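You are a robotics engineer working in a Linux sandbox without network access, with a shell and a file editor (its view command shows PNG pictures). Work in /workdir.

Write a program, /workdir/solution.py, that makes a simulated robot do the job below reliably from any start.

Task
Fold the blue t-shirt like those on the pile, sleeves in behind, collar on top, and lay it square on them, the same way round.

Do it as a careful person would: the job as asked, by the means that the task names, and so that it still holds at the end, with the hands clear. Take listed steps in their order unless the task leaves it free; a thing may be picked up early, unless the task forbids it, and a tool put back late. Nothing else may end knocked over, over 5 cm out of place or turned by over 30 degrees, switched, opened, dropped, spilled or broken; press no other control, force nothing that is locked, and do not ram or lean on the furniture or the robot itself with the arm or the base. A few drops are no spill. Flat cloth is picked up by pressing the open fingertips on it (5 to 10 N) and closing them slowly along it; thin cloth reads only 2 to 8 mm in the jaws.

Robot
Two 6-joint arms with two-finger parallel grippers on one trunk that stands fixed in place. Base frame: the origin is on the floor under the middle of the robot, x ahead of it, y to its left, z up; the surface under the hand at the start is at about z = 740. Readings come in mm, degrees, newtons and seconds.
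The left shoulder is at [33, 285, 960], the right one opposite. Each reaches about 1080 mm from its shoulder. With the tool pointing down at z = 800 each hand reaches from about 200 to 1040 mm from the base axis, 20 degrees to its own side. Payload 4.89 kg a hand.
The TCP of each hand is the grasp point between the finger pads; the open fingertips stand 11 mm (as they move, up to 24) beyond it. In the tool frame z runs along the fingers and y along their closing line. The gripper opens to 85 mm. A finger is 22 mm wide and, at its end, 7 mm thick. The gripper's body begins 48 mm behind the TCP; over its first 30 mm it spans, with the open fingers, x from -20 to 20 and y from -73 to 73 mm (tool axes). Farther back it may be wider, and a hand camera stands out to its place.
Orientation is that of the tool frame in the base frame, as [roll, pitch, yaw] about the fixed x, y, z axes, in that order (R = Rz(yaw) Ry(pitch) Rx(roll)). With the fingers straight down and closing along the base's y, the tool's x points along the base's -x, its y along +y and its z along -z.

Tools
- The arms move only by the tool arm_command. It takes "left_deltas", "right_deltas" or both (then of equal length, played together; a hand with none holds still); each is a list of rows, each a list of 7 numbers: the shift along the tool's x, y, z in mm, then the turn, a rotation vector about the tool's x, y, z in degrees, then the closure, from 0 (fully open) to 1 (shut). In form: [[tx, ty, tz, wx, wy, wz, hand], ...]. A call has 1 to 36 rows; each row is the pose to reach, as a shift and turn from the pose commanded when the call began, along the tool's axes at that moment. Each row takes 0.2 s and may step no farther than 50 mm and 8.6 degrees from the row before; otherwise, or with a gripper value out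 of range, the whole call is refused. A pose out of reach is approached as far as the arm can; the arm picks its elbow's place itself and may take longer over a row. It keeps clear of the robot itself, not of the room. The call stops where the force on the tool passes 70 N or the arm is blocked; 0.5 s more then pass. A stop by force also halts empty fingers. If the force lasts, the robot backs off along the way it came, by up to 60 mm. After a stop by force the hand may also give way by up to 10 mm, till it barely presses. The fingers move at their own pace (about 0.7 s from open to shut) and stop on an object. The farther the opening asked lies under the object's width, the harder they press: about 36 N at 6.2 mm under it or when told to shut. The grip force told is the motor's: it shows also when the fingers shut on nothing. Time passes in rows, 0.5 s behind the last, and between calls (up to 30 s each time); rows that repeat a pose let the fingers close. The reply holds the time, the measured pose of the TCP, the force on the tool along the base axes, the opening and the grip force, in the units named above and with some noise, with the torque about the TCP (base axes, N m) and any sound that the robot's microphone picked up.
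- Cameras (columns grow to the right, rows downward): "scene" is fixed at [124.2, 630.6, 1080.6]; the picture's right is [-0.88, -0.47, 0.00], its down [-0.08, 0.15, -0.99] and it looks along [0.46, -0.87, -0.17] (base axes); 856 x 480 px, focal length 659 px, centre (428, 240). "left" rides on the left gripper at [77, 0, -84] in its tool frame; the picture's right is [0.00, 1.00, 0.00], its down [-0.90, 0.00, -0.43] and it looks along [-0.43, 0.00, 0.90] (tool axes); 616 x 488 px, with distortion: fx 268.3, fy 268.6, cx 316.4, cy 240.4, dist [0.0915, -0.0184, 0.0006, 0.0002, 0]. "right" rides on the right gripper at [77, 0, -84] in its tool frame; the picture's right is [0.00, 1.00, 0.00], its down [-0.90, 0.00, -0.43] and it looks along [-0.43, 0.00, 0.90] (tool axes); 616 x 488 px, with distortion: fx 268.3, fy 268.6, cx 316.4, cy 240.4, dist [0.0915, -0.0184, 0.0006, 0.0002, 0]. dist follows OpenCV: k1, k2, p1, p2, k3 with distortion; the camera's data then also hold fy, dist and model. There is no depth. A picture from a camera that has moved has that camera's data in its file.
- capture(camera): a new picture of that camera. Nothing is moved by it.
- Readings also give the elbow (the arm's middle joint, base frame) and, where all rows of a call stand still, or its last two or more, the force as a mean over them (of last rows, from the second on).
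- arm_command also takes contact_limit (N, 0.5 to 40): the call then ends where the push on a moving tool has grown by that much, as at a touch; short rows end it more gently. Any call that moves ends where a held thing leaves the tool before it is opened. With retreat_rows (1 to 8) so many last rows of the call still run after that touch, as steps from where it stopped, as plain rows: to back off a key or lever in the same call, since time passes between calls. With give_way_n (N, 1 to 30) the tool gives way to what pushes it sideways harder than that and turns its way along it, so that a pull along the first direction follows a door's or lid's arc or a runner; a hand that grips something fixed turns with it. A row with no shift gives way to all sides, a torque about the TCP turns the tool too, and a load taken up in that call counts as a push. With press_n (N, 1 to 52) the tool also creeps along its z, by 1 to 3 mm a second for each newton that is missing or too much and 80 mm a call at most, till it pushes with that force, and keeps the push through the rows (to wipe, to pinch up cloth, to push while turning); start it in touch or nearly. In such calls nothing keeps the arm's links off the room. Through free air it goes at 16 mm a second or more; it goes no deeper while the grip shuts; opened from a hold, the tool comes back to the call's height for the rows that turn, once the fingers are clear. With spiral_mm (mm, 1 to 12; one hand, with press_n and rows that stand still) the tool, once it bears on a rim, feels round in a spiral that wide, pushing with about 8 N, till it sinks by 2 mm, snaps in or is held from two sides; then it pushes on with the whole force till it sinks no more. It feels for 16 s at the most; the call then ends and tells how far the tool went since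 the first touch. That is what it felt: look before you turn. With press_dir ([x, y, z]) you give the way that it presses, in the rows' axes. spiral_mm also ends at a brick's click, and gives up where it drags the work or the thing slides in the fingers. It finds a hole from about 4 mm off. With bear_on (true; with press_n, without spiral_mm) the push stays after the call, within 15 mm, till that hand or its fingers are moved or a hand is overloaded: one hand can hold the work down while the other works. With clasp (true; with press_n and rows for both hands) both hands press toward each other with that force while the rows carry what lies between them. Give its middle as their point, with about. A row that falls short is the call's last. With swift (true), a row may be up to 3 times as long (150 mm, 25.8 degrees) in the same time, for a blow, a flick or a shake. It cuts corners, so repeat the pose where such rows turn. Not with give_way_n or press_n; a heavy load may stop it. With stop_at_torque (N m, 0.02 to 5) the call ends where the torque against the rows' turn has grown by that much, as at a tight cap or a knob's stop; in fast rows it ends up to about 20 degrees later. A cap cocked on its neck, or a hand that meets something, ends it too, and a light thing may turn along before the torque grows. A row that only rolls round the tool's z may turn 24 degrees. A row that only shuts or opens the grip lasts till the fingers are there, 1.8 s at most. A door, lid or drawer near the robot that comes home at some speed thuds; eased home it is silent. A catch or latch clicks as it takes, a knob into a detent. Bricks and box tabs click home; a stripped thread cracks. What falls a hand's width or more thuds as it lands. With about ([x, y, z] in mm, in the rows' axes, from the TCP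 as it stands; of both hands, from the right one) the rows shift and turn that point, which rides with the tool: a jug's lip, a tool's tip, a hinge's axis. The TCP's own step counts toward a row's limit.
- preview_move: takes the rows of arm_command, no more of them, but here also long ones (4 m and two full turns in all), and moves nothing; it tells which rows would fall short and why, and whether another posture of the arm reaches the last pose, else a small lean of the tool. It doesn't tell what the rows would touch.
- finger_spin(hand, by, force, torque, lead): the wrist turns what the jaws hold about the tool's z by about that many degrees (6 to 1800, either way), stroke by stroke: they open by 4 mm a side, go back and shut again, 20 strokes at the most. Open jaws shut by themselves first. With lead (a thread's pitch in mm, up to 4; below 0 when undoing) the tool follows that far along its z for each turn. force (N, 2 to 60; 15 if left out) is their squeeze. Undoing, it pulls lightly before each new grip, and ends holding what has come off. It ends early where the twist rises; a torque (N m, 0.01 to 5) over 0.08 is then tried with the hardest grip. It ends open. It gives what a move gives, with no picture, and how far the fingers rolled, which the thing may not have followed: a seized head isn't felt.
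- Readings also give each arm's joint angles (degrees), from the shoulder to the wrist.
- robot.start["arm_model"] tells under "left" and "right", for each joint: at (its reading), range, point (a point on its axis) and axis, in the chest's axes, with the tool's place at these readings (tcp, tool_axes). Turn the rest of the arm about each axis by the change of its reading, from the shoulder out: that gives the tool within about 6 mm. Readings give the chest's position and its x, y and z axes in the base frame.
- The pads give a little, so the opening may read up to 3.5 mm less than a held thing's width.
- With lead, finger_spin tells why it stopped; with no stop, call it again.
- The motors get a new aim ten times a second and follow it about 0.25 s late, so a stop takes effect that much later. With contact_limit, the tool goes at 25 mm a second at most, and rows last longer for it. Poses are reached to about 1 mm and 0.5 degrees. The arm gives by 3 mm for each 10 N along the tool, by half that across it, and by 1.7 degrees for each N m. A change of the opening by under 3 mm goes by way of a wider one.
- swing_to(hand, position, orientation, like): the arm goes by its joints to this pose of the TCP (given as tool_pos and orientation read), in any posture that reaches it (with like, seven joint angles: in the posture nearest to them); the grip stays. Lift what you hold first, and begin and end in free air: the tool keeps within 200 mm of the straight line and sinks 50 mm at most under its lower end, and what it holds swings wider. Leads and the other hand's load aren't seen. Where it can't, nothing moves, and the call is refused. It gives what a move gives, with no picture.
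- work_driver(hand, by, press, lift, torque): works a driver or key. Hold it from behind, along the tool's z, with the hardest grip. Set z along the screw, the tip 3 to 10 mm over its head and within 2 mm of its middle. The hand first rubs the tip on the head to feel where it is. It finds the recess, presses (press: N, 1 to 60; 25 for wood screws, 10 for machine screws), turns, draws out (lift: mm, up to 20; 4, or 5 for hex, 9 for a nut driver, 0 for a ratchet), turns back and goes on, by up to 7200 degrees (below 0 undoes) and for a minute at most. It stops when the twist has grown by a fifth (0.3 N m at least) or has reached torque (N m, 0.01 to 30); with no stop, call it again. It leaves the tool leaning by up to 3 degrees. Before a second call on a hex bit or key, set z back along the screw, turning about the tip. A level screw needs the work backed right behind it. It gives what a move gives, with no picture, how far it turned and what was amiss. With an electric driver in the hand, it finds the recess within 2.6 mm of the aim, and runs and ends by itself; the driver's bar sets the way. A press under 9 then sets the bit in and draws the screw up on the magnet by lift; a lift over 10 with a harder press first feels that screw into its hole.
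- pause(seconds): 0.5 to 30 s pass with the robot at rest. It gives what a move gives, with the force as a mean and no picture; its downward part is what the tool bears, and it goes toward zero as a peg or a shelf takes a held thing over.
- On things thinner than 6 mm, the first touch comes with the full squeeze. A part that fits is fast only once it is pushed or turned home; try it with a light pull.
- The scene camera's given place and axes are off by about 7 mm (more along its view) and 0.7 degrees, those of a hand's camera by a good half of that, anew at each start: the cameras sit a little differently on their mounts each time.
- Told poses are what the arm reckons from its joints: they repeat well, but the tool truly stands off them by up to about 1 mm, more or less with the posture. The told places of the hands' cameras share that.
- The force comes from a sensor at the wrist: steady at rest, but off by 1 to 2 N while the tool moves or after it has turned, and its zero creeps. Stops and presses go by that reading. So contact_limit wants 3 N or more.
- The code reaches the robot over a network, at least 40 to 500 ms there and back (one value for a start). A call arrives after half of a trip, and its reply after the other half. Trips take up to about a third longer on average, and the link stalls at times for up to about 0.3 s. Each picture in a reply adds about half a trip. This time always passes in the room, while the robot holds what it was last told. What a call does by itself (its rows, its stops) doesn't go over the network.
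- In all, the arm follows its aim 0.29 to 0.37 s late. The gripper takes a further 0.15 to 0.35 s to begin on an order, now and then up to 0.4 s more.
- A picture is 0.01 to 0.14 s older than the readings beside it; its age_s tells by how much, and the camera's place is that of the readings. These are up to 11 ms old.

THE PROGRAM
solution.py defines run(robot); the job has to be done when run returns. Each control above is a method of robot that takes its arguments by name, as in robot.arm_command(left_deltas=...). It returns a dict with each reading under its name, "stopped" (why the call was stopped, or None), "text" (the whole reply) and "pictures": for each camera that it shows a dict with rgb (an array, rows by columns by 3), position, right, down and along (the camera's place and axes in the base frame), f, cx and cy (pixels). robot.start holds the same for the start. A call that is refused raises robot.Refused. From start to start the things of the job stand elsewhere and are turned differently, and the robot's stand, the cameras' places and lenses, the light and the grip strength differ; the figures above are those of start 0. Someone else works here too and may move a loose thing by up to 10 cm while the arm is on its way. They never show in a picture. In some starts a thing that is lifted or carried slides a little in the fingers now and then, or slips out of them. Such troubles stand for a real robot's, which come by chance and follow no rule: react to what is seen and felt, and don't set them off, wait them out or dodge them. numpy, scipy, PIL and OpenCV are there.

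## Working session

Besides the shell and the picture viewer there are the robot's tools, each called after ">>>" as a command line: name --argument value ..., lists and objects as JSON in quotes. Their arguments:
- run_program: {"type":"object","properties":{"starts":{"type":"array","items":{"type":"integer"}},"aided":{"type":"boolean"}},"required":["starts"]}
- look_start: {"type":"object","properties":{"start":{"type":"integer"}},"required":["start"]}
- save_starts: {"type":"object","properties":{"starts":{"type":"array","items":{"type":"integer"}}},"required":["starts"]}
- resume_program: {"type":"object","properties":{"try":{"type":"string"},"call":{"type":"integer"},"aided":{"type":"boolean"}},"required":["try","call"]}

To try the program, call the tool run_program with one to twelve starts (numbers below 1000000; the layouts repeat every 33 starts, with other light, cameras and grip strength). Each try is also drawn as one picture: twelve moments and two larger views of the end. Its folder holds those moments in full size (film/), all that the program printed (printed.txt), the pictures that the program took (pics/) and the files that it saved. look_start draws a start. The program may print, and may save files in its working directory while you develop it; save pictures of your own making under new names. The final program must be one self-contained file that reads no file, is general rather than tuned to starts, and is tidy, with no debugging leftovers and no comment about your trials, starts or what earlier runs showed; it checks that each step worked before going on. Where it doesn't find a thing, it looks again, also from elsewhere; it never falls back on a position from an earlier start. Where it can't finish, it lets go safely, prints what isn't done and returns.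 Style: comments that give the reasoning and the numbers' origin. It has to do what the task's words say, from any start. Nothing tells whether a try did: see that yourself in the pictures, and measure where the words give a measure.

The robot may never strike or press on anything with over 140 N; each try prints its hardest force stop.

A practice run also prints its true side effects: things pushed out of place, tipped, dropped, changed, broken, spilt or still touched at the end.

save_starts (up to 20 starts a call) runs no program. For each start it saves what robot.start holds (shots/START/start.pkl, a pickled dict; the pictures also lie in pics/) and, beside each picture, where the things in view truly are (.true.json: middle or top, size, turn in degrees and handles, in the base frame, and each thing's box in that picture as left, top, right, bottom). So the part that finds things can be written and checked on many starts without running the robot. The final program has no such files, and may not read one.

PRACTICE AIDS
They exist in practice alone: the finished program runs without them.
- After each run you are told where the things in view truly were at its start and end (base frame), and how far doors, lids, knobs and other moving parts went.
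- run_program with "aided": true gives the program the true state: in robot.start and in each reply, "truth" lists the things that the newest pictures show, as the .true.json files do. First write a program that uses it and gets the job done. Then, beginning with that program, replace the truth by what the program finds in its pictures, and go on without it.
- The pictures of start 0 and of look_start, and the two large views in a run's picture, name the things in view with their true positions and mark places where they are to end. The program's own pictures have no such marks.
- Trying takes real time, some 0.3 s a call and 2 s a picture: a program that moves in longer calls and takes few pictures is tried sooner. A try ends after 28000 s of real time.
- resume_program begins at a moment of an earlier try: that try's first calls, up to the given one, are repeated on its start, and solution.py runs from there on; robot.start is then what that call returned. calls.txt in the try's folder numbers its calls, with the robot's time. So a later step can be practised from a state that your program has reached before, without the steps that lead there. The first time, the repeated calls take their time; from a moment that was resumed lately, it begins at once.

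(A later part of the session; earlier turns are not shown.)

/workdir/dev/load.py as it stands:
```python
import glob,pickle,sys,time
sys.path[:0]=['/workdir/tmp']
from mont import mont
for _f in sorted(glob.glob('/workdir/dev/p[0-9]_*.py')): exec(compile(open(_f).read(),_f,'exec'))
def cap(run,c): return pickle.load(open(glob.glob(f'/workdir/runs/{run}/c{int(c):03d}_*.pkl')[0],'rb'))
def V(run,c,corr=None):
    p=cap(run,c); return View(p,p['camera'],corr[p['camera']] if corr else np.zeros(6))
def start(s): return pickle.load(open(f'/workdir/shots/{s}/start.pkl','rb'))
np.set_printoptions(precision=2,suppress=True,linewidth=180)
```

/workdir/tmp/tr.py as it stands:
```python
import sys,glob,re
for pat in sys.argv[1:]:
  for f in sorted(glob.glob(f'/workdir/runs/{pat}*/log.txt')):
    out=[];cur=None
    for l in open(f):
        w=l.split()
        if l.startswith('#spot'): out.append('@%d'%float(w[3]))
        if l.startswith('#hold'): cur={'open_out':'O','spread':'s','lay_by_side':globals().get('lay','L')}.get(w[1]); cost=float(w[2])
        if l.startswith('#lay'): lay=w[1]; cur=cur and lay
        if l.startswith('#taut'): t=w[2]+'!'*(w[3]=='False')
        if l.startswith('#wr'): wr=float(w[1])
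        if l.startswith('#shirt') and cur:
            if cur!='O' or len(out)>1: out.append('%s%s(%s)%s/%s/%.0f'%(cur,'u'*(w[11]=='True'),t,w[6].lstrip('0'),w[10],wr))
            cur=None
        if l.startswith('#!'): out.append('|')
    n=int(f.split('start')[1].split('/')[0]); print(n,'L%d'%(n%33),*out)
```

>>> run_program --starts '[736,769,733,757,748,749,750,739,740,741,743,752]' --aided true

```text
start 736: the program ran to its end; ended at 463 s after 168 calls; force stops 1, the hardest at 76 N; side effects: none; picture: runs/043_start736/film.png
truly, at the start (base frame, mm): blue t-shirt middle [780.0, -110.0, 766.0], its own corners (two of the hem, then the upper outer ends) [[798.0, -106.0, 741.0], [739.0, -76.0, 741.0], [701.0, -58.0, 745.0], [875.0, -136.0, 741.0]], the middle of its top edge [717.0, -14.0, 741.0], 23% lying open; folded blue t-shirt middle [575.0, 135.0, 792.0], turned -61.0 degrees; folded blue t-shirt middle [583.0, 128.0, 771.0], turned -60.0 degrees; folded blue t-shirt middle [583.0, 137.0, 750.0], turned -63.0 degrees
truly, at the end (base frame, mm): blue t-shirt middle [569.0, 126.0, 813.0], its own corners (two of the hem, then the upper outer ends) [[580.0, 252.0, 783.0], [659.0, 107.0, 812.0], [615.0, 171.0, 820.0], [604.0, 158.0, 807.0]], the middle of its top edge [685.0, 178.0, 802.0], 33% lying open; folded blue t-shirt middle [575.0, 135.0, 792.0], turned -61.0 degrees; folded blue t-shirt middle [583.0, 128.0, 771.0], turned -60.0 degrees; folded blue t-shirt middle [583.0, 137.0, 750.0], turned -63.0 degrees
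Setback: a move fell short (stopped in row 19 (left hand): the force on the tool passed its limit at 76 N (the readings are from after the stop) (hand on the other arm); the commanded pose is now the measured one).

start 769: the program ran to its end; ended at 545 s after 225 calls; force stops 0; side effects: none; picture: runs/043_start769/film.png
truly, at the start (base frame, mm): blue t-shirt middle [780.0, -110.0, 766.0], its own corners (two of the hem, then the upper outer ends) [[798.0, -106.0, 741.0], [739.0, -76.0, 741.0], [701.0, -58.0, 745.0], [875.0, -136.0, 741.0]], the middle of its top edge [717.0, -14.0, 741.0], 23% lying open; folded blue t-shirt middle [575.0, 135.0, 792.0], turned -61.0 degrees; folded blue t-shirt middle [583.0, 128.0, 771.0], turned -60.0 degrees; folded blue t-shirt middle [583.0, 137.0, 750.0], turned -63.0 degrees
truly, at the end (base frame, mm): blue t-shirt middle [560.0, 128.0, 815.0], its own corners (two of the hem, then the upper outer ends) [[597.0, 230.0, 807.0], [671.0, 70.0, 788.0], [586.0, 150.0, 809.0], [611.0, 118.0, 812.0]], the middle of its top edge [673.0, 172.0, 804.0], 31% lying open; folded blue t-shirt middle [575.0, 135.0, 792.0], turned -61.0 degrees; folded blue t-shirt middle [583.0, 128.0, 771.0], turned -60.0 degrees; folded blue t-shirt middle [583.0, 137.0, 750.0], turned -63.0 degrees

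start 733: the program ran to its end; ended at 261 s after 104 calls; force stops 0; side effects: none; picture: runs/043_start733/film.png
truly, at the start (base frame, mm): blue t-shirt middle [666.0, -31.0, 766.0], its own corners (two of the hem, then the upper outer ends) [[682.0, -20.0, 741.0], [616.0, -13.0, 741.0], [574.0, -9.0, 745.0], [765.0, -22.0, 741.0]], the middle of its top edge [574.0, 38.0, 741.0], 24% lying open; folded blue t-shirt middle [508.0, 252.0, 792.0], turned -38.0 degrees; folded blue t-shirt middle [513.0, 255.0, 771.0], turned -37.0 degrees; folded blue t-shirt middle [513.0, 263.0, 750.0], turned -40.0 degrees
truly, at the end (base frame, mm): blue t-shirt middle [684.0, -134.0, 750.0], its own corners (two of the hem, then the upper outer ends) [[508.0, -4.0, 752.0], [545.0, 19.0, 756.0], [684.0, -236.0, 769.0], [791.0, -157.0, 754.0]], the middle of its top edge [855.0, -240.0, 742.0], 42% lying open; folded blue t-shirt middle [508.0, 252.0, 792.0], turned -38.0 degrees; folded blue t-shirt middle [513.0, 255.0, 771.0], turned -37.0 degrees; folded blue t-shirt middle [513.0, 263.0, 750.0], turned -40.0 degrees
Setback: a side did not fold in straight.

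start 757: the program ran to its end; ended at 413 s after 174 calls; force stops 0; side effects: none; picture: runs/043_start757/film.png
truly, at the start (base frame, mm): blue t-shirt middle [756.0, -18.0, 766.0], its own corners (two of the hem, then the upper outer ends) [[774.0, -25.0, 741.0], [741.0, 33.0, 741.0], [719.0, 70.0, 745.0], [821.0, -93.0, 741.0]], the middle of its top edge [757.0, 97.0, 741.0], 24% lying open; folded blue t-shirt middle [851.0, 276.0, 792.0], turned -97.0 degrees; folded blue t-shirt middle [854.0, 264.0, 771.0], turned -96.0 degrees; folded blue t-shirt middle [859.0, 268.0, 750.0], turned -99.0 degrees
truly, at the end (base frame, mm): blue t-shirt middle [841.0, 269.0, 818.0], its own corners (two of the hem, then the upper outer ends) [[913.0, 330.0, 809.0], [878.0, 249.0, 805.0], [881.0, 245.0, 811.0], [885.0, 219.0, 823.0]], the middle of its top edge [969.0, 258.0, 797.0], 29% lying open; folded blue t-shirt middle [851.0, 276.0, 792.0], turned -97.0 degrees; folded blue t-shirt middle [854.0, 264.0, 771.0], turned -96.0 degrees; folded blue t-shirt middle [859.0, 268.0, 750.0], turned -99.0 degrees

start 748: the program ran to its end; ended at 281 s after 116 calls; force stops 0; side effects: none; picture: runs/043_start748/film.png
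truly, at the start (base frame, mm): blue t-shirt middle [629.0, 281.0, 766.0], its own corners (two of the hem, then the upper outer ends) [[647.0, 285.0, 741.0], [590.0, 318.0, 741.0], [553.0, 339.0, 745.0], [722.0, 249.0, 741.0]], the middle of its top edge [572.0, 381.0, 741.0], 24% lying open; folded blue t-shirt middle [479.0, 528.0, 792.0], turned -56.0 degrees; folded blue t-shirt middle [491.0, 519.0, 771.0], turned -54.0 degrees
truly, at the end (base frame, mm): blue t-shirt middle [824.0, 162.0, 746.0], its own corners (two of the hem, then the upper outer ends) [[922.0, 364.0, 751.0], [1045.0, 260.0, 752.0], [898.0, -57.0, 754.0], [753.0, 85.0, 758.0]], the middle of its top edge [664.0, 42.0, 742.0], 70% lying open; folded blue t-shirt middle [479.0, 528.0, 792.0], turned -56.0 degrees; folded blue t-shirt middle [491.0, 519.0, 771.0], turned -54.0 degrees; folded blue t-shirt middle [491.0, 528.0, 750.0], turned -57.0 degrees
Setback: a side did not fold in straight.

start 749: the program ran to its end; ended at 324 s after 134 calls; force stops 0; side effects: none; picture: runs/043_start749/film.png
truly, at the start (base frame, mm): blue t-shirt middle [602.0, -131.0, 766.0], its own corners (two of the hem, then the upper outer ends) [[619.0, -139.0, 741.0], [592.0, -78.0, 741.0], [575.0, -40.0, 745.0], [659.0, -212.0, 741.0]], the middle of its top edge [615.0, -17.0, 741.0], 24% lying open; folded blue t-shirt middle [565.0, 200.0, 792.0], turned -95.0 degrees; folded blue t-shirt middle [568.0, 190.0, 771.0], turned -94.0 degrees; folded blue t-shirt middle [573.0, 193.0, 750.0], turned -97.0 degrees; touch-up case middle [835.0, -545.0, 755.0], turned -90.0 degrees
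truly, at the end (base frame, mm): blue t-shirt middle [547.0, 197.0, 815.0], its own corners (two of the hem, then the upper outer ends) [[619.0, 221.0, 809.0], [629.0, 164.0, 806.0], [590.0, 239.0, 814.0], [594.0, 147.0, 819.0]], the middle of its top edge [672.0, 173.0, 804.0], 29% lying open; folded blue t-shirt middle [565.0, 200.0, 792.0], turned -95.0 degrees; folded blue t-shirt middle [568.0, 190.0, 771.0], turned -94.0 degrees; folded blue t-shirt middle [573.0, 193.0, 750.0], turned -97.0 degrees; touch-up case middle [835.0, -545.0, 755.0], turned -90.0 degrees

start 750: the program ran to its end; ended at 379 s after 179 calls; force stops 0; side effects: none; picture: runs/043_start750/film.png
truly, at the start (base frame, mm): blue t-shirt middle [473.0, -185.0, 766.0], its own corners (two of the hem, then the upper outer ends) [[492.0, -185.0, 741.0], [441.0, -142.0, 741.0], [409.0, -115.0, 745.0], [559.0, -233.0, 741.0]], the middle of its top edge [435.0, -76.0, 741.0], 24% lying open; folded blue t-shirt middle [538.0, 64.0, 792.0], turned -72.0 degrees; folded blue t-shirt middle [544.0, 58.0, 771.0], turned -71.0 degrees; touch-up case middle [685.0, -645.0, 755.0], turned -90.0 degrees; shoe brush middle [575.0, -795.0, 757.0], turned 2.0 degrees; sole rubber middle [545.0, -870.0, 756.0], turned -94.0 degrees; cream jar middle [685.0, -802.0, 758.0], turned -90.0 degrees; wax crayon middle [609.0, -877.0, 766.0], turned -90.0 degrees
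truly, at the end (base frame, mm): blue t-shirt middle [527.0, 56.0, 815.0], its own corners (two of the hem, then the upper outer ends) [[580.0, 129.0, 814.0], [612.0, 19.0, 809.0], [562.0, 108.0, 815.0], [569.0, 47.0, 811.0]], the middle of its top edge [645.0, 97.0, 804.0], 30% lying open; folded blue t-shirt middle [538.0, 64.0, 792.0], turned -72.0 degrees; folded blue t-shirt middle [544.0, 58.0, 771.0], turned -71.0 degrees; folded blue t-shirt middle [548.0, 68.0, 750.0], turned -74.0 degrees; touch-up case middle [685.0, -645.0, 755.0], turned -90.0 degrees; shoe brush middle [575.0, -795.0, 757.0], turned 2.0 degrees; sole rubber middle [545.0, -870.0, 756.0], turned -94.0 degrees; cream jar middle [685.0, -802.0, 758.0], turned -90.0 degrees; wax crayon middle [609.0, -877.0, 766.0], turned -90.0 degrees

start 739: the program ran to its end; ended at 173 s after 86 calls; force stops 0; side effects: none; picture: runs/043_start739/film.png
truly, at the start (base frame, mm): blue t-shirt middle [385.0, -196.0, 766.0], its own corners (two of the hem, then the upper outer ends) [[402.0, -204.0, 741.0], [376.0, -143.0, 741.0], [359.0, -105.0, 745.0], [441.0, -277.0, 741.0]], the middle of its top edge [399.0, -82.0, 741.0], 24% lying open; folded blue t-shirt middle [393.0, 146.0, 792.0], turned -89.0 degrees; folded blue t-shirt middle [399.0, 141.0, 771.0], turned -88.0 degrees; folded blue t-shirt middle [403.0, 145.0, 750.0], turned -90.0 degrees; touch-up case middle [635.0, -595.0, 755.0], turned -90.0 degrees
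truly, at the end (base frame, mm): blue t-shirt middle [663.0, -210.0, 746.0], its own corners (two of the hem, then the upper outer ends) [[551.0, -24.0, 759.0], [700.0, 22.0, 745.0], [889.0, -232.0, 750.0], [701.0, -316.0, 755.0]], the middle of its top edge [702.0, -406.0, 742.0], 70% lying open; folded blue t-shirt middle [393.0, 146.0, 792.0], turned -89.0 degrees; folded blue t-shirt middle [399.0, 141.0, 771.0], turned -88.0 degrees; folded blue t-shirt middle [403.0, 145.0, 750.0], turned -90.0 degrees; touch-up case middle [635.0, -595.0, 755.0], turned -90.0 degrees
Setback: a side did not fold in straight.

start 740: the program ran to its end; ended at 503 s after 224 calls; force stops 0; side effects: none; picture: runs/043_start740/film.png
truly, at the start (base frame, mm): blue t-shirt middle [394.0, -306.0, 766.0], its own corners (two of the hem, then the upper outer ends) [[411.0, -313.0, 741.0], [379.0, -255.0, 741.0], [358.0, -218.0, 745.0], [457.0, -382.0, 741.0]], the middle of its top edge [397.0, -192.0, 741.0], 24% lying open; folded blue t-shirt middle [411.0, -1.0, 792.0], turned -98.0 degrees; folded blue t-shirt middle [413.0, -13.0, 771.0], turned -96.0 degrees; folded blue t-shirt middle [419.0, -9.0, 750.0], turned -99.0 degrees; touch-up case middle [635.0, -745.0, 755.0], turned -90.0 degrees; shoe brush middle [525.0, -895.0, 757.0], turned 2.0 degrees; cream jar middle [635.0, -902.0, 758.0], turned -90.0 degrees; sole rubber middle [495.0, -970.0, 756.0], turned -94.0 degrees
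truly, at the end (base frame, mm): blue t-shirt middle [391.0, -3.0, 815.0], its own corners (two of the hem, then the upper outer ends) [[477.0, 54.0, 806.0], [471.0, -65.0, 804.0], [443.0, 49.0, 820.0], [418.0, -41.0, 822.0]], the middle of its top edge [509.0, -21.0, 804.0], 29% lying open; folded blue t-shirt middle [411.0, 0.0, 792.0], turned -97.0 degrees; folded blue t-shirt middle [413.0, -13.0, 771.0], turned -96.0 degrees; folded blue t-shirt middle [419.0, -9.0, 750.0], turned -99.0 degrees; touch-up case middle [635.0, -745.0, 755.0], turned -90.0 degrees; shoe brush middle [525.0, -895.0, 757.0], turned 2.0 degrees; cream jar middle [635.0, -902.0, 758.0], turned -90.0 degrees; sole rubber middle [495.0, -970.0, 756.0], turned -94.0 degrees

start 741: the program ran to its end; ended at 355 s after 150 calls; force stops 0; side effects: none; picture: runs/043_start741/film.png
truly, at the start (base frame, mm): blue t-shirt middle [742.0, 133.0, 766.0], its own corners (two of the hem, then the upper outer ends) [[761.0, 130.0, 741.0], [717.0, 179.0, 741.0], [688.0, 210.0, 745.0], [821.0, 73.0, 741.0]], the middle of its top edge [719.0, 245.0, 741.0], 24% lying open; folded blue t-shirt middle [752.0, 432.0, 792.0], turned -103.0 degrees; folded blue t-shirt middle [754.0, 419.0, 771.0], turned -102.0 degrees; folded blue t-shirt middle [760.0, 425.0, 750.0], turned -105.0 degrees
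truly, at the end (base frame, mm): blue t-shirt middle [734.0, 436.0, 818.0], its own corners (two of the hem, then the upper outer ends) [[810.0, 465.0, 808.0], [788.0, 370.0, 809.0], [780.0, 455.0, 812.0], [780.0, 400.0, 821.0]], the middle of its top edge [863.0, 403.0, 804.0], 30% lying open; folded blue t-shirt middle [752.0, 432.0, 792.0], turned -103.0 degrees; folded blue t-shirt middle [753.0, 419.0, 771.0], turned -102.0 degrees; folded blue t-shirt middle [760.0, 425.0, 750.0], turned -105.0 degrees

start 743: the program ran to its end; ended at 189 s after 88 calls; force stops 0; side effects: none; picture: runs/043_start743/film.png
truly, at the start (base frame, mm): blue t-shirt middle [529.0, -119.0, 766.0], its own corners (two of the hem, then the upper outer ends) [[547.0, -124.0, 741.0], [510.0, -68.0, 741.0], [487.0, -34.0, 745.0], [599.0, -189.0, 741.0]], the middle of its top edge [523.0, -4.0, 741.0], 24% lying open; folded blue t-shirt middle [460.0, 124.0, 792.0], turned -94.0 degrees; folded blue t-shirt middle [463.0, 115.0, 771.0], turned -93.0 degrees; folded blue t-shirt middle [469.0, 118.0, 750.0], turned -95.0 degrees; touch-up case middle [735.0, -595.0, 755.0], turned -90.0 degrees
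truly, at the end (base frame, mm): blue t-shirt middle [752.0, -225.0, 746.0], its own corners (two of the hem, then the upper outer ends) [[614.0, -55.0, 765.0], [749.0, 2.0, 762.0], [988.0, -224.0, 749.0], [786.0, -306.0, 756.0]], the middle of its top edge [810.0, -416.0, 742.0], 70% lying open; folded blue t-shirt middle [460.0, 124.0, 792.0], turned -94.0 degrees; folded blue t-shirt middle [463.0, 115.0, 771.0], turned -93.0 degrees; folded blue t-shirt middle [469.0, 118.0, 750.0], turned -95.0 degrees; touch-up case middle [735.0, -595.0, 755.0], turned -90.0 degrees
Setback: a side did not fold in straight.

start 752: the program ran to its end; ended at 270 s after 130 calls; force stops 0; side effects: none; picture: runs/043_start752/film.png
truly, at the start (base frame, mm): blue t-shirt middle [488.0, -37.0, 766.0], its own corners (two of the hem, then the upper outer ends) [[503.0, -49.0, 741.0], [490.0, 17.0, 741.0], [482.0, 58.0, 745.0], [526.0, -128.0, 741.0]], the middle of its top edge [526.0, 72.0, 741.0], 24% lying open; touch-up case middle [685.0, -495.0, 755.0], turned -90.0 degrees; folded blue t-shirt middle [509.0, 235.0, 792.0], turned -103.0 degrees; folded blue t-shirt middle [510.0, 221.0, 771.0], turned -102.0 degrees; folded blue t-shirt middle [516.0, 228.0, 750.0], turned -105.0 degrees; shoe brush middle [575.0, -645.0, 757.0], turned 2.0 degrees; cream jar middle [685.0, -652.0, 758.0], turned -90.0 degrees; wax crayon middle [609.0, -727.0, 766.0], turned -90.0 degrees; wax crayon middle [657.0, -727.0, 766.0], turned -90.0 degrees; sole rubber middle [545.0, -720.0, 756.0], turned -94.0 degrees; wax crayon middle [705.0, -727.0, 766.0], turned -90.0 degrees
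truly, at the end (base frame, mm): blue t-shirt middle [488.0, 240.0, 816.0], its own corners (two of the hem, then the upper outer ends) [[579.0, 256.0, 809.0], [552.0, 166.0, 806.0], [534.0, 276.0, 818.0], [523.0, 202.0, 822.0]], the middle of its top edge [605.0, 202.0, 804.0], 30% lying open; touch-up case middle [685.0, -495.0, 755.0], turned -90.0 degrees; folded blue t-shirt middle [509.0, 235.0, 792.0], turned -103.0 degrees; folded blue t-shirt middle [510.0, 221.0, 771.0], turned -102.0 degrees; folded blue t-shirt middle [516.0, 228.0, 750.0], turned -105.0 degrees; shoe brush middle [575.0, -645.0, 757.0], turned 2.0 degrees; cream jar middle [685.0, -652.0, 758.0], turned -90.0 degrees; sole rubber middle [545.0, -720.0, 756.0], turned -94.0 degrees
```

```bash
cd /workdir/tmp; cp ../runs/042_start693/solution.py ../solution.py; python3 tr.py 043; python3 hc.py 043 | head -16; grep -H '#rel fold_side' ../runs/043*/log.txt | sed 's#.*start##;s#/log.txt:\#rel fold_side##' | paste -sd' ' ; grep -v capture ../runs/043_start736/log.txt | tail -16 | cut -c1-200; rm -f a.png; python3 seq.py a.png 300 6 -2,-1 043_start{736,769,733,757,748,749,750,739,740,741,743,752}
```

```text
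733 L7 @320 B(313).986/14/11 |
736 L10 @110 B(342!).992/23/10 s(343!).987/12/10 |
739 L13 @290 B(343!).958/29/18 s(344!).995/17/12 |
740 L14 @290 B(343!).930/36/33 s(344!).952/29/27 s(342!).950/28/31 A(345!).986/12/25 s(343!)1.001/11/19 s(343!).986/12/12 |
741 L15 @260 B(342!)1.003/13/10 |
743 L17 @300 B(303).892/31/26 A(344!).997/20/12 |
748 L22 @230 B(291).931/47/14 A(340!)1.005/10/14 s(343!)1.021/9/9 |
749 L23 @260 B(343!)1.015/12/8 |
750 L24 @290 B(342!).874/50/23 s(343!).975/16/11 A(344!).972/31/15 s(343!)1.009/10/10 |
752 L26 @100 B(342!)1.016/14/10 |
757 L31 @280 B(300).894/32/27 s(343!).979/17/12 B(343!)1.020/10/9 |
769 L10 @260 B(337).963/18/11 s(343!).976/14/10 A(344!).966/15/16 s(343!).970/17/10 A(343!).946/34/20 s(341).968/15/17 |
103 769B z788 v-56 | fold  80  67  52 | corner  43 408  27 | pinch 6.4 u33 | packet  44  38  43 | g 7.1 lean 0
 73 769A z807 v-68 | fold  88  79  78 | corner   9 411  19 | pinch 3.2 u78 | packet   3  63  25 | g 7.6 lean -23
 65 750B z809 v-58 | fold  91  85  80 | corner  28 419  11 | pinch 2.9 u61 | packet  26  40   9 | g 8.4 lean -3
 62 740A z806 v-62 | fold  95  97  88 | corner  50 420  15 | pinch 4.0 u70 | packet  38  39  16 | g 8.8 lean -7
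 61 757A z809 v-57 | fold  81  87  89 | corner  33 422  18 | pinch 2.4 u69 | packet  49  66  15 | g 7.9 lean -23
 59 752B z806 v-58 | fold  82  75  73 | corner  50 432  20 | pinch 3.2 u54 | packet  35  26  12 | g 9.7 lean -11
 56 740B z804 v-71 | fold  91  91  86 | corner  31 421  23 | pinch 6.3 u67 | packet  24  21  20 | g 7.6 lean -8
 52 741B z809 v-49 | fold  95  86  82 | corner   8 425  17 | pinch 4.4 u63 | packet  27  37   5 | g 7.8 lean -15
 49 750A z814 v-62 | fold  89  86  84 | corner  29 423  14 | pinch 3.6 u65 | packet  28  23   7 | g 7.6 lean -16
 45 741A z808 v-50 | fold  97  92  89 | corner  35 427  14 | pinch 3.0 u69 | packet  27  36   7 | g 8.1 lean -20
 35 752A z809 v-65 | fold 100  97  92 | corner  36 419  12 | pinch 3.7 u72 | packet  35  21   7 | g 8.5 lean -4
 29 749B z806 v-69 | fold  94  87  81 | corner  28 421  15 | pinch 3.3 u62 | packet  17  20  11 | g 7.9 lean -12
 27 749A z809 v-54 | fold  82  78  79 | corner  19 417  14 | pinch 3.5 u59 | packet  15  31   7 | g 7.3 lean -24
 24 757B z805 v-31 | fold  84  80  75 | corner   9 418  15 | pinch 5.5 u55 | packet  33  65   9 | g 7.9 lean -24
 56 740B z804 v-71 | fold  91  91  86 | corner  31 421  23 | pinch 6.3 u67 | packet  24  21  20 | g 7.6 lean -8
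 52 741B z809 v-49 | fold  95  86  82 | corner   8 425  17 | pinch 4.4 u63 | packet  27  37   5 | g 7.8 lean -15
733 [[0, 0], [-43, 3]] 733 [[0, 0], [-37, 6]] 736 [[10, -6], [-11, 6]] 736 [[0, 0], [-36, 3]] 739 [[0, 0], [-43, 3]] 740 [[0, 0], [-36, -2]] 740 [[0, 0], [-27, 1]] 741 [[0, 0], [-17, 5]] 741 [[0, 0], [-43, -2]] 743 [[0, 0], [-44, 3]] 748 [[0, 0], [-23, 14]] 749 [[0, 0], [-27, -2]] 749 [[0, 0], [-38, 3]] 750 [[0, 0], [-38, -6]] 750 [[0, 0], [-37, 7]] 752 [[0, 0], [-43, -1]] 752 [[0, 0], [-32, 9]] 757 [[0, 0], [-31, -18]] 757 [[0, 0], [-38, 3]] 769 [[0, 0], [-4, -16]] 769 [[0, 0], [-36, 4]]
158 arm_c 6 {'press_n': 7.9, 'press_dir': [0.2079116908177593, 0.17489495772194713, 0.9623847892525828]} t=430.0 w=1237 |L p 830 21 771 f -1.1 -1.7 6.2 g 6.8 |R p 918 -82 771 f 2.4 -0.5 8.3 g 6.8
#width [6.8, 6.8]
159 arm_c 13  t=433.8 w=1260 |L p 952 132 1053 f 1.2 -1.6 -0.6 g 6.5 |R p 1026 18 1044 f 1.6 1.8 1.1 g 6.5
#hung 159
160 arm_c 24  t=439.7 w=1290 |L p 845 159 1062 f 0.4 1.0 2.0 g 6.5 |R p 714 137 1056 f -1.7 -2.2 -0.3 g 6.1
161 arm_c 13  t=443.3 w=1310 |L p 705 130 1061 f 0.9 1.2 2.6 g 6.5 |R p 630 231 1057 f -5.5 -4.2 -0.8 g 6.1
#above 161
163 arm_c 15  t=448.1 w=1336 |L p 544 39 845 f 1.1 1.1 4.0 g 6.5 |R p 473 143 844 f -4.6 -4.1 0.8 g 6.1
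#laid 163
#rel attempt [[12, -24], [-24, -12]]
164 arm_c 3  t=449.7 w=1346 |L p 531 32 847 f 0.8 1.2 2.4 g 29.6 |R p 459 137 849 f -5.1 -4.1 -0.5 g 29.9
165 arm_c 5  t=451.9 w=1354 |L p 493 11 925 f 1.2 0.7 2.3 g 29.6 |R p 417 124 926 f -6.0 -4.2 0.1 g 29.9
166 arm_c 28  t=456.8 w=1357 |L p 574 133 1035 f 2.3 -0.2 1.8 g 50.7 |R p 536 89 1040 f -3.7 -1.2 0.6 g 30.3 stops so far: 1, the hardest at 76 N stopped in row 19 (left hand): the force on the tool p
#! a move fell short (stopped in row 19 (left hand): the force on the tool passed its limit at 76 N (the readings are from after the stop) (hand on the other arm); the commanded pose is now the measur
167 arm_c 2  t=458.6 w=1358 |L p 574 132 1035 f 2.0 -0.3 1.6 g 44.5 |R p 536 89 1038 f -2.5 -2.4 0.1 g 44.5 stops so far: 1, the hardest at 76 N
168 arm_c 13  t=462.8 w=1360 |L p 589 205 995 f 0.7 0.2 1.9 g 44.5 |R p 585 -284 1035 f -1.5 -1.1 -0.3 g 44.5 stops so far: 1, the hardest at 76 N
```

View /workdir/tmp/a.png

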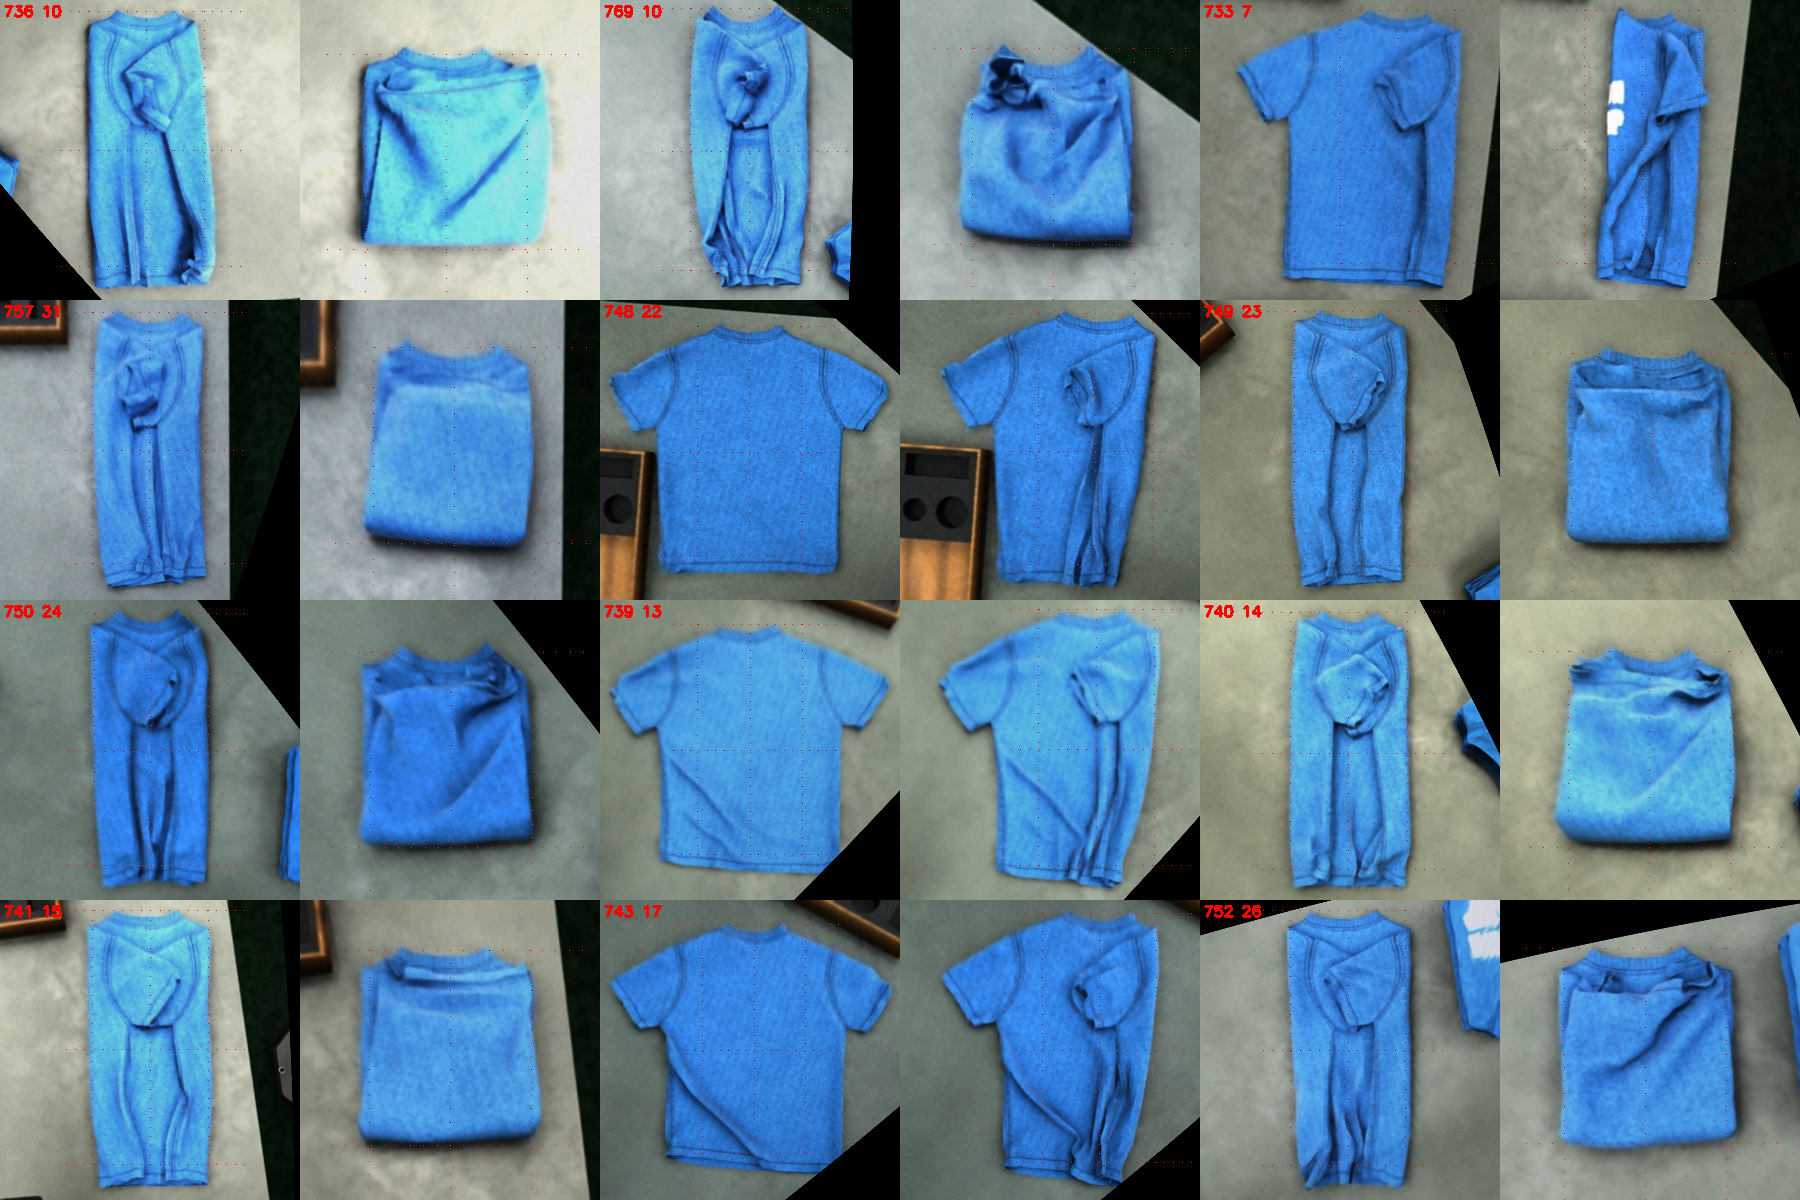

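```bash
cd /workdir/dev; ls; ls old42; for f in p[0-9]_*.py; do echo == $f; diff old42/$f $f; done
```

```text
dbg.py
e20.py
e21.py
e22.py
e23.py
e24.py
e25.py
e26.py
e27.py
e28.py
e29.py
e30.py
e31.py
e32.py
e33.py
e34.py
e35.py
e36.py
ecommon.py
ed.py
fake.py
load.py
mk.sh
old
old27
old30
old31
old33
old35
old36
old38
old40
old41
old42
p0_head.py
p1_arm.py
p2_move.py
p3_see.py
p4_scene.py
p5_shirt.py
p6_hold.py
p7_job.py
p0_head.py
p1_arm.py
p2_move.py
p3_see.py
p4_scene.py
p5_shirt.py
p6_hold.py
p7_job.py
== p0_head.py
== p1_arm.py
== p2_move.py
== p3_see.py
== p4_scene.py
== p5_shirt.py
== p6_hold.py
10a11
> TRAIL = 45.0        # lean of a hand that lays a flap down; with more, its knuckles near the table
113c114
<         stops = [Stop(poses, stop.kind, stop.speed, stop.name) for stop, poses in self.route]
---
>         stops = self.rest()
123a125,141
>         self.route = [(stop, stop.poses) for stop in stops]
>         self.replan(body, stops)
> 
>     def trail(self, body, hand):
>         """Let this hand lead with its wrist as it comes down. An edge that is turned over in upright
>         fingers may fall back on itself; from slanting ones it slides off forward."""
>         stops = self.rest()
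>         for k, stop in enumerate(stops):
>             lean = stop.poses[hand][4:]
>             lean += min((k + 1) / 4, 1) * (-TRAIL * self.forward - lean)
>         self.replan(body, stops)
> 
>     def rest(self):
>         """What is left of the route, as waypoints to change and plan anew."""
>         return [Stop({h: poses[h].copy() for h in poses}, stop.kind, stop.speed, stop.name) for stop, poses in self.route]
> 
>     def replan(self, body, stops):
== p7_job.py
4c4
< ATTEMPTS = 4
---
> ATTEMPTS = 5
15c15
<         self.setbacks = 0
---
>         self.setbacks, self.stacked = 0, False
407c407
<     def turn_over(self, *ways):
---
>     def turn_over(self, *ways, trailing=False):
409a410,411
>         if trailing:
>             hold.trail(self.body, hold.pinches[1][0])
416c418
<         self.turn_over(side_fold(shirt.axes, corners, width, turns))
---
>         self.turn_over(side_fold(shirt.axes, corners, width, turns), trailing=True)
493a496
>         self.stacked = True
556,557c559,561
<                     faults = []
<                 self.attempt()
---
>                     faults, self.stacked = [], False
>                 if not self.stacked:
>                     self.attempt()
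```

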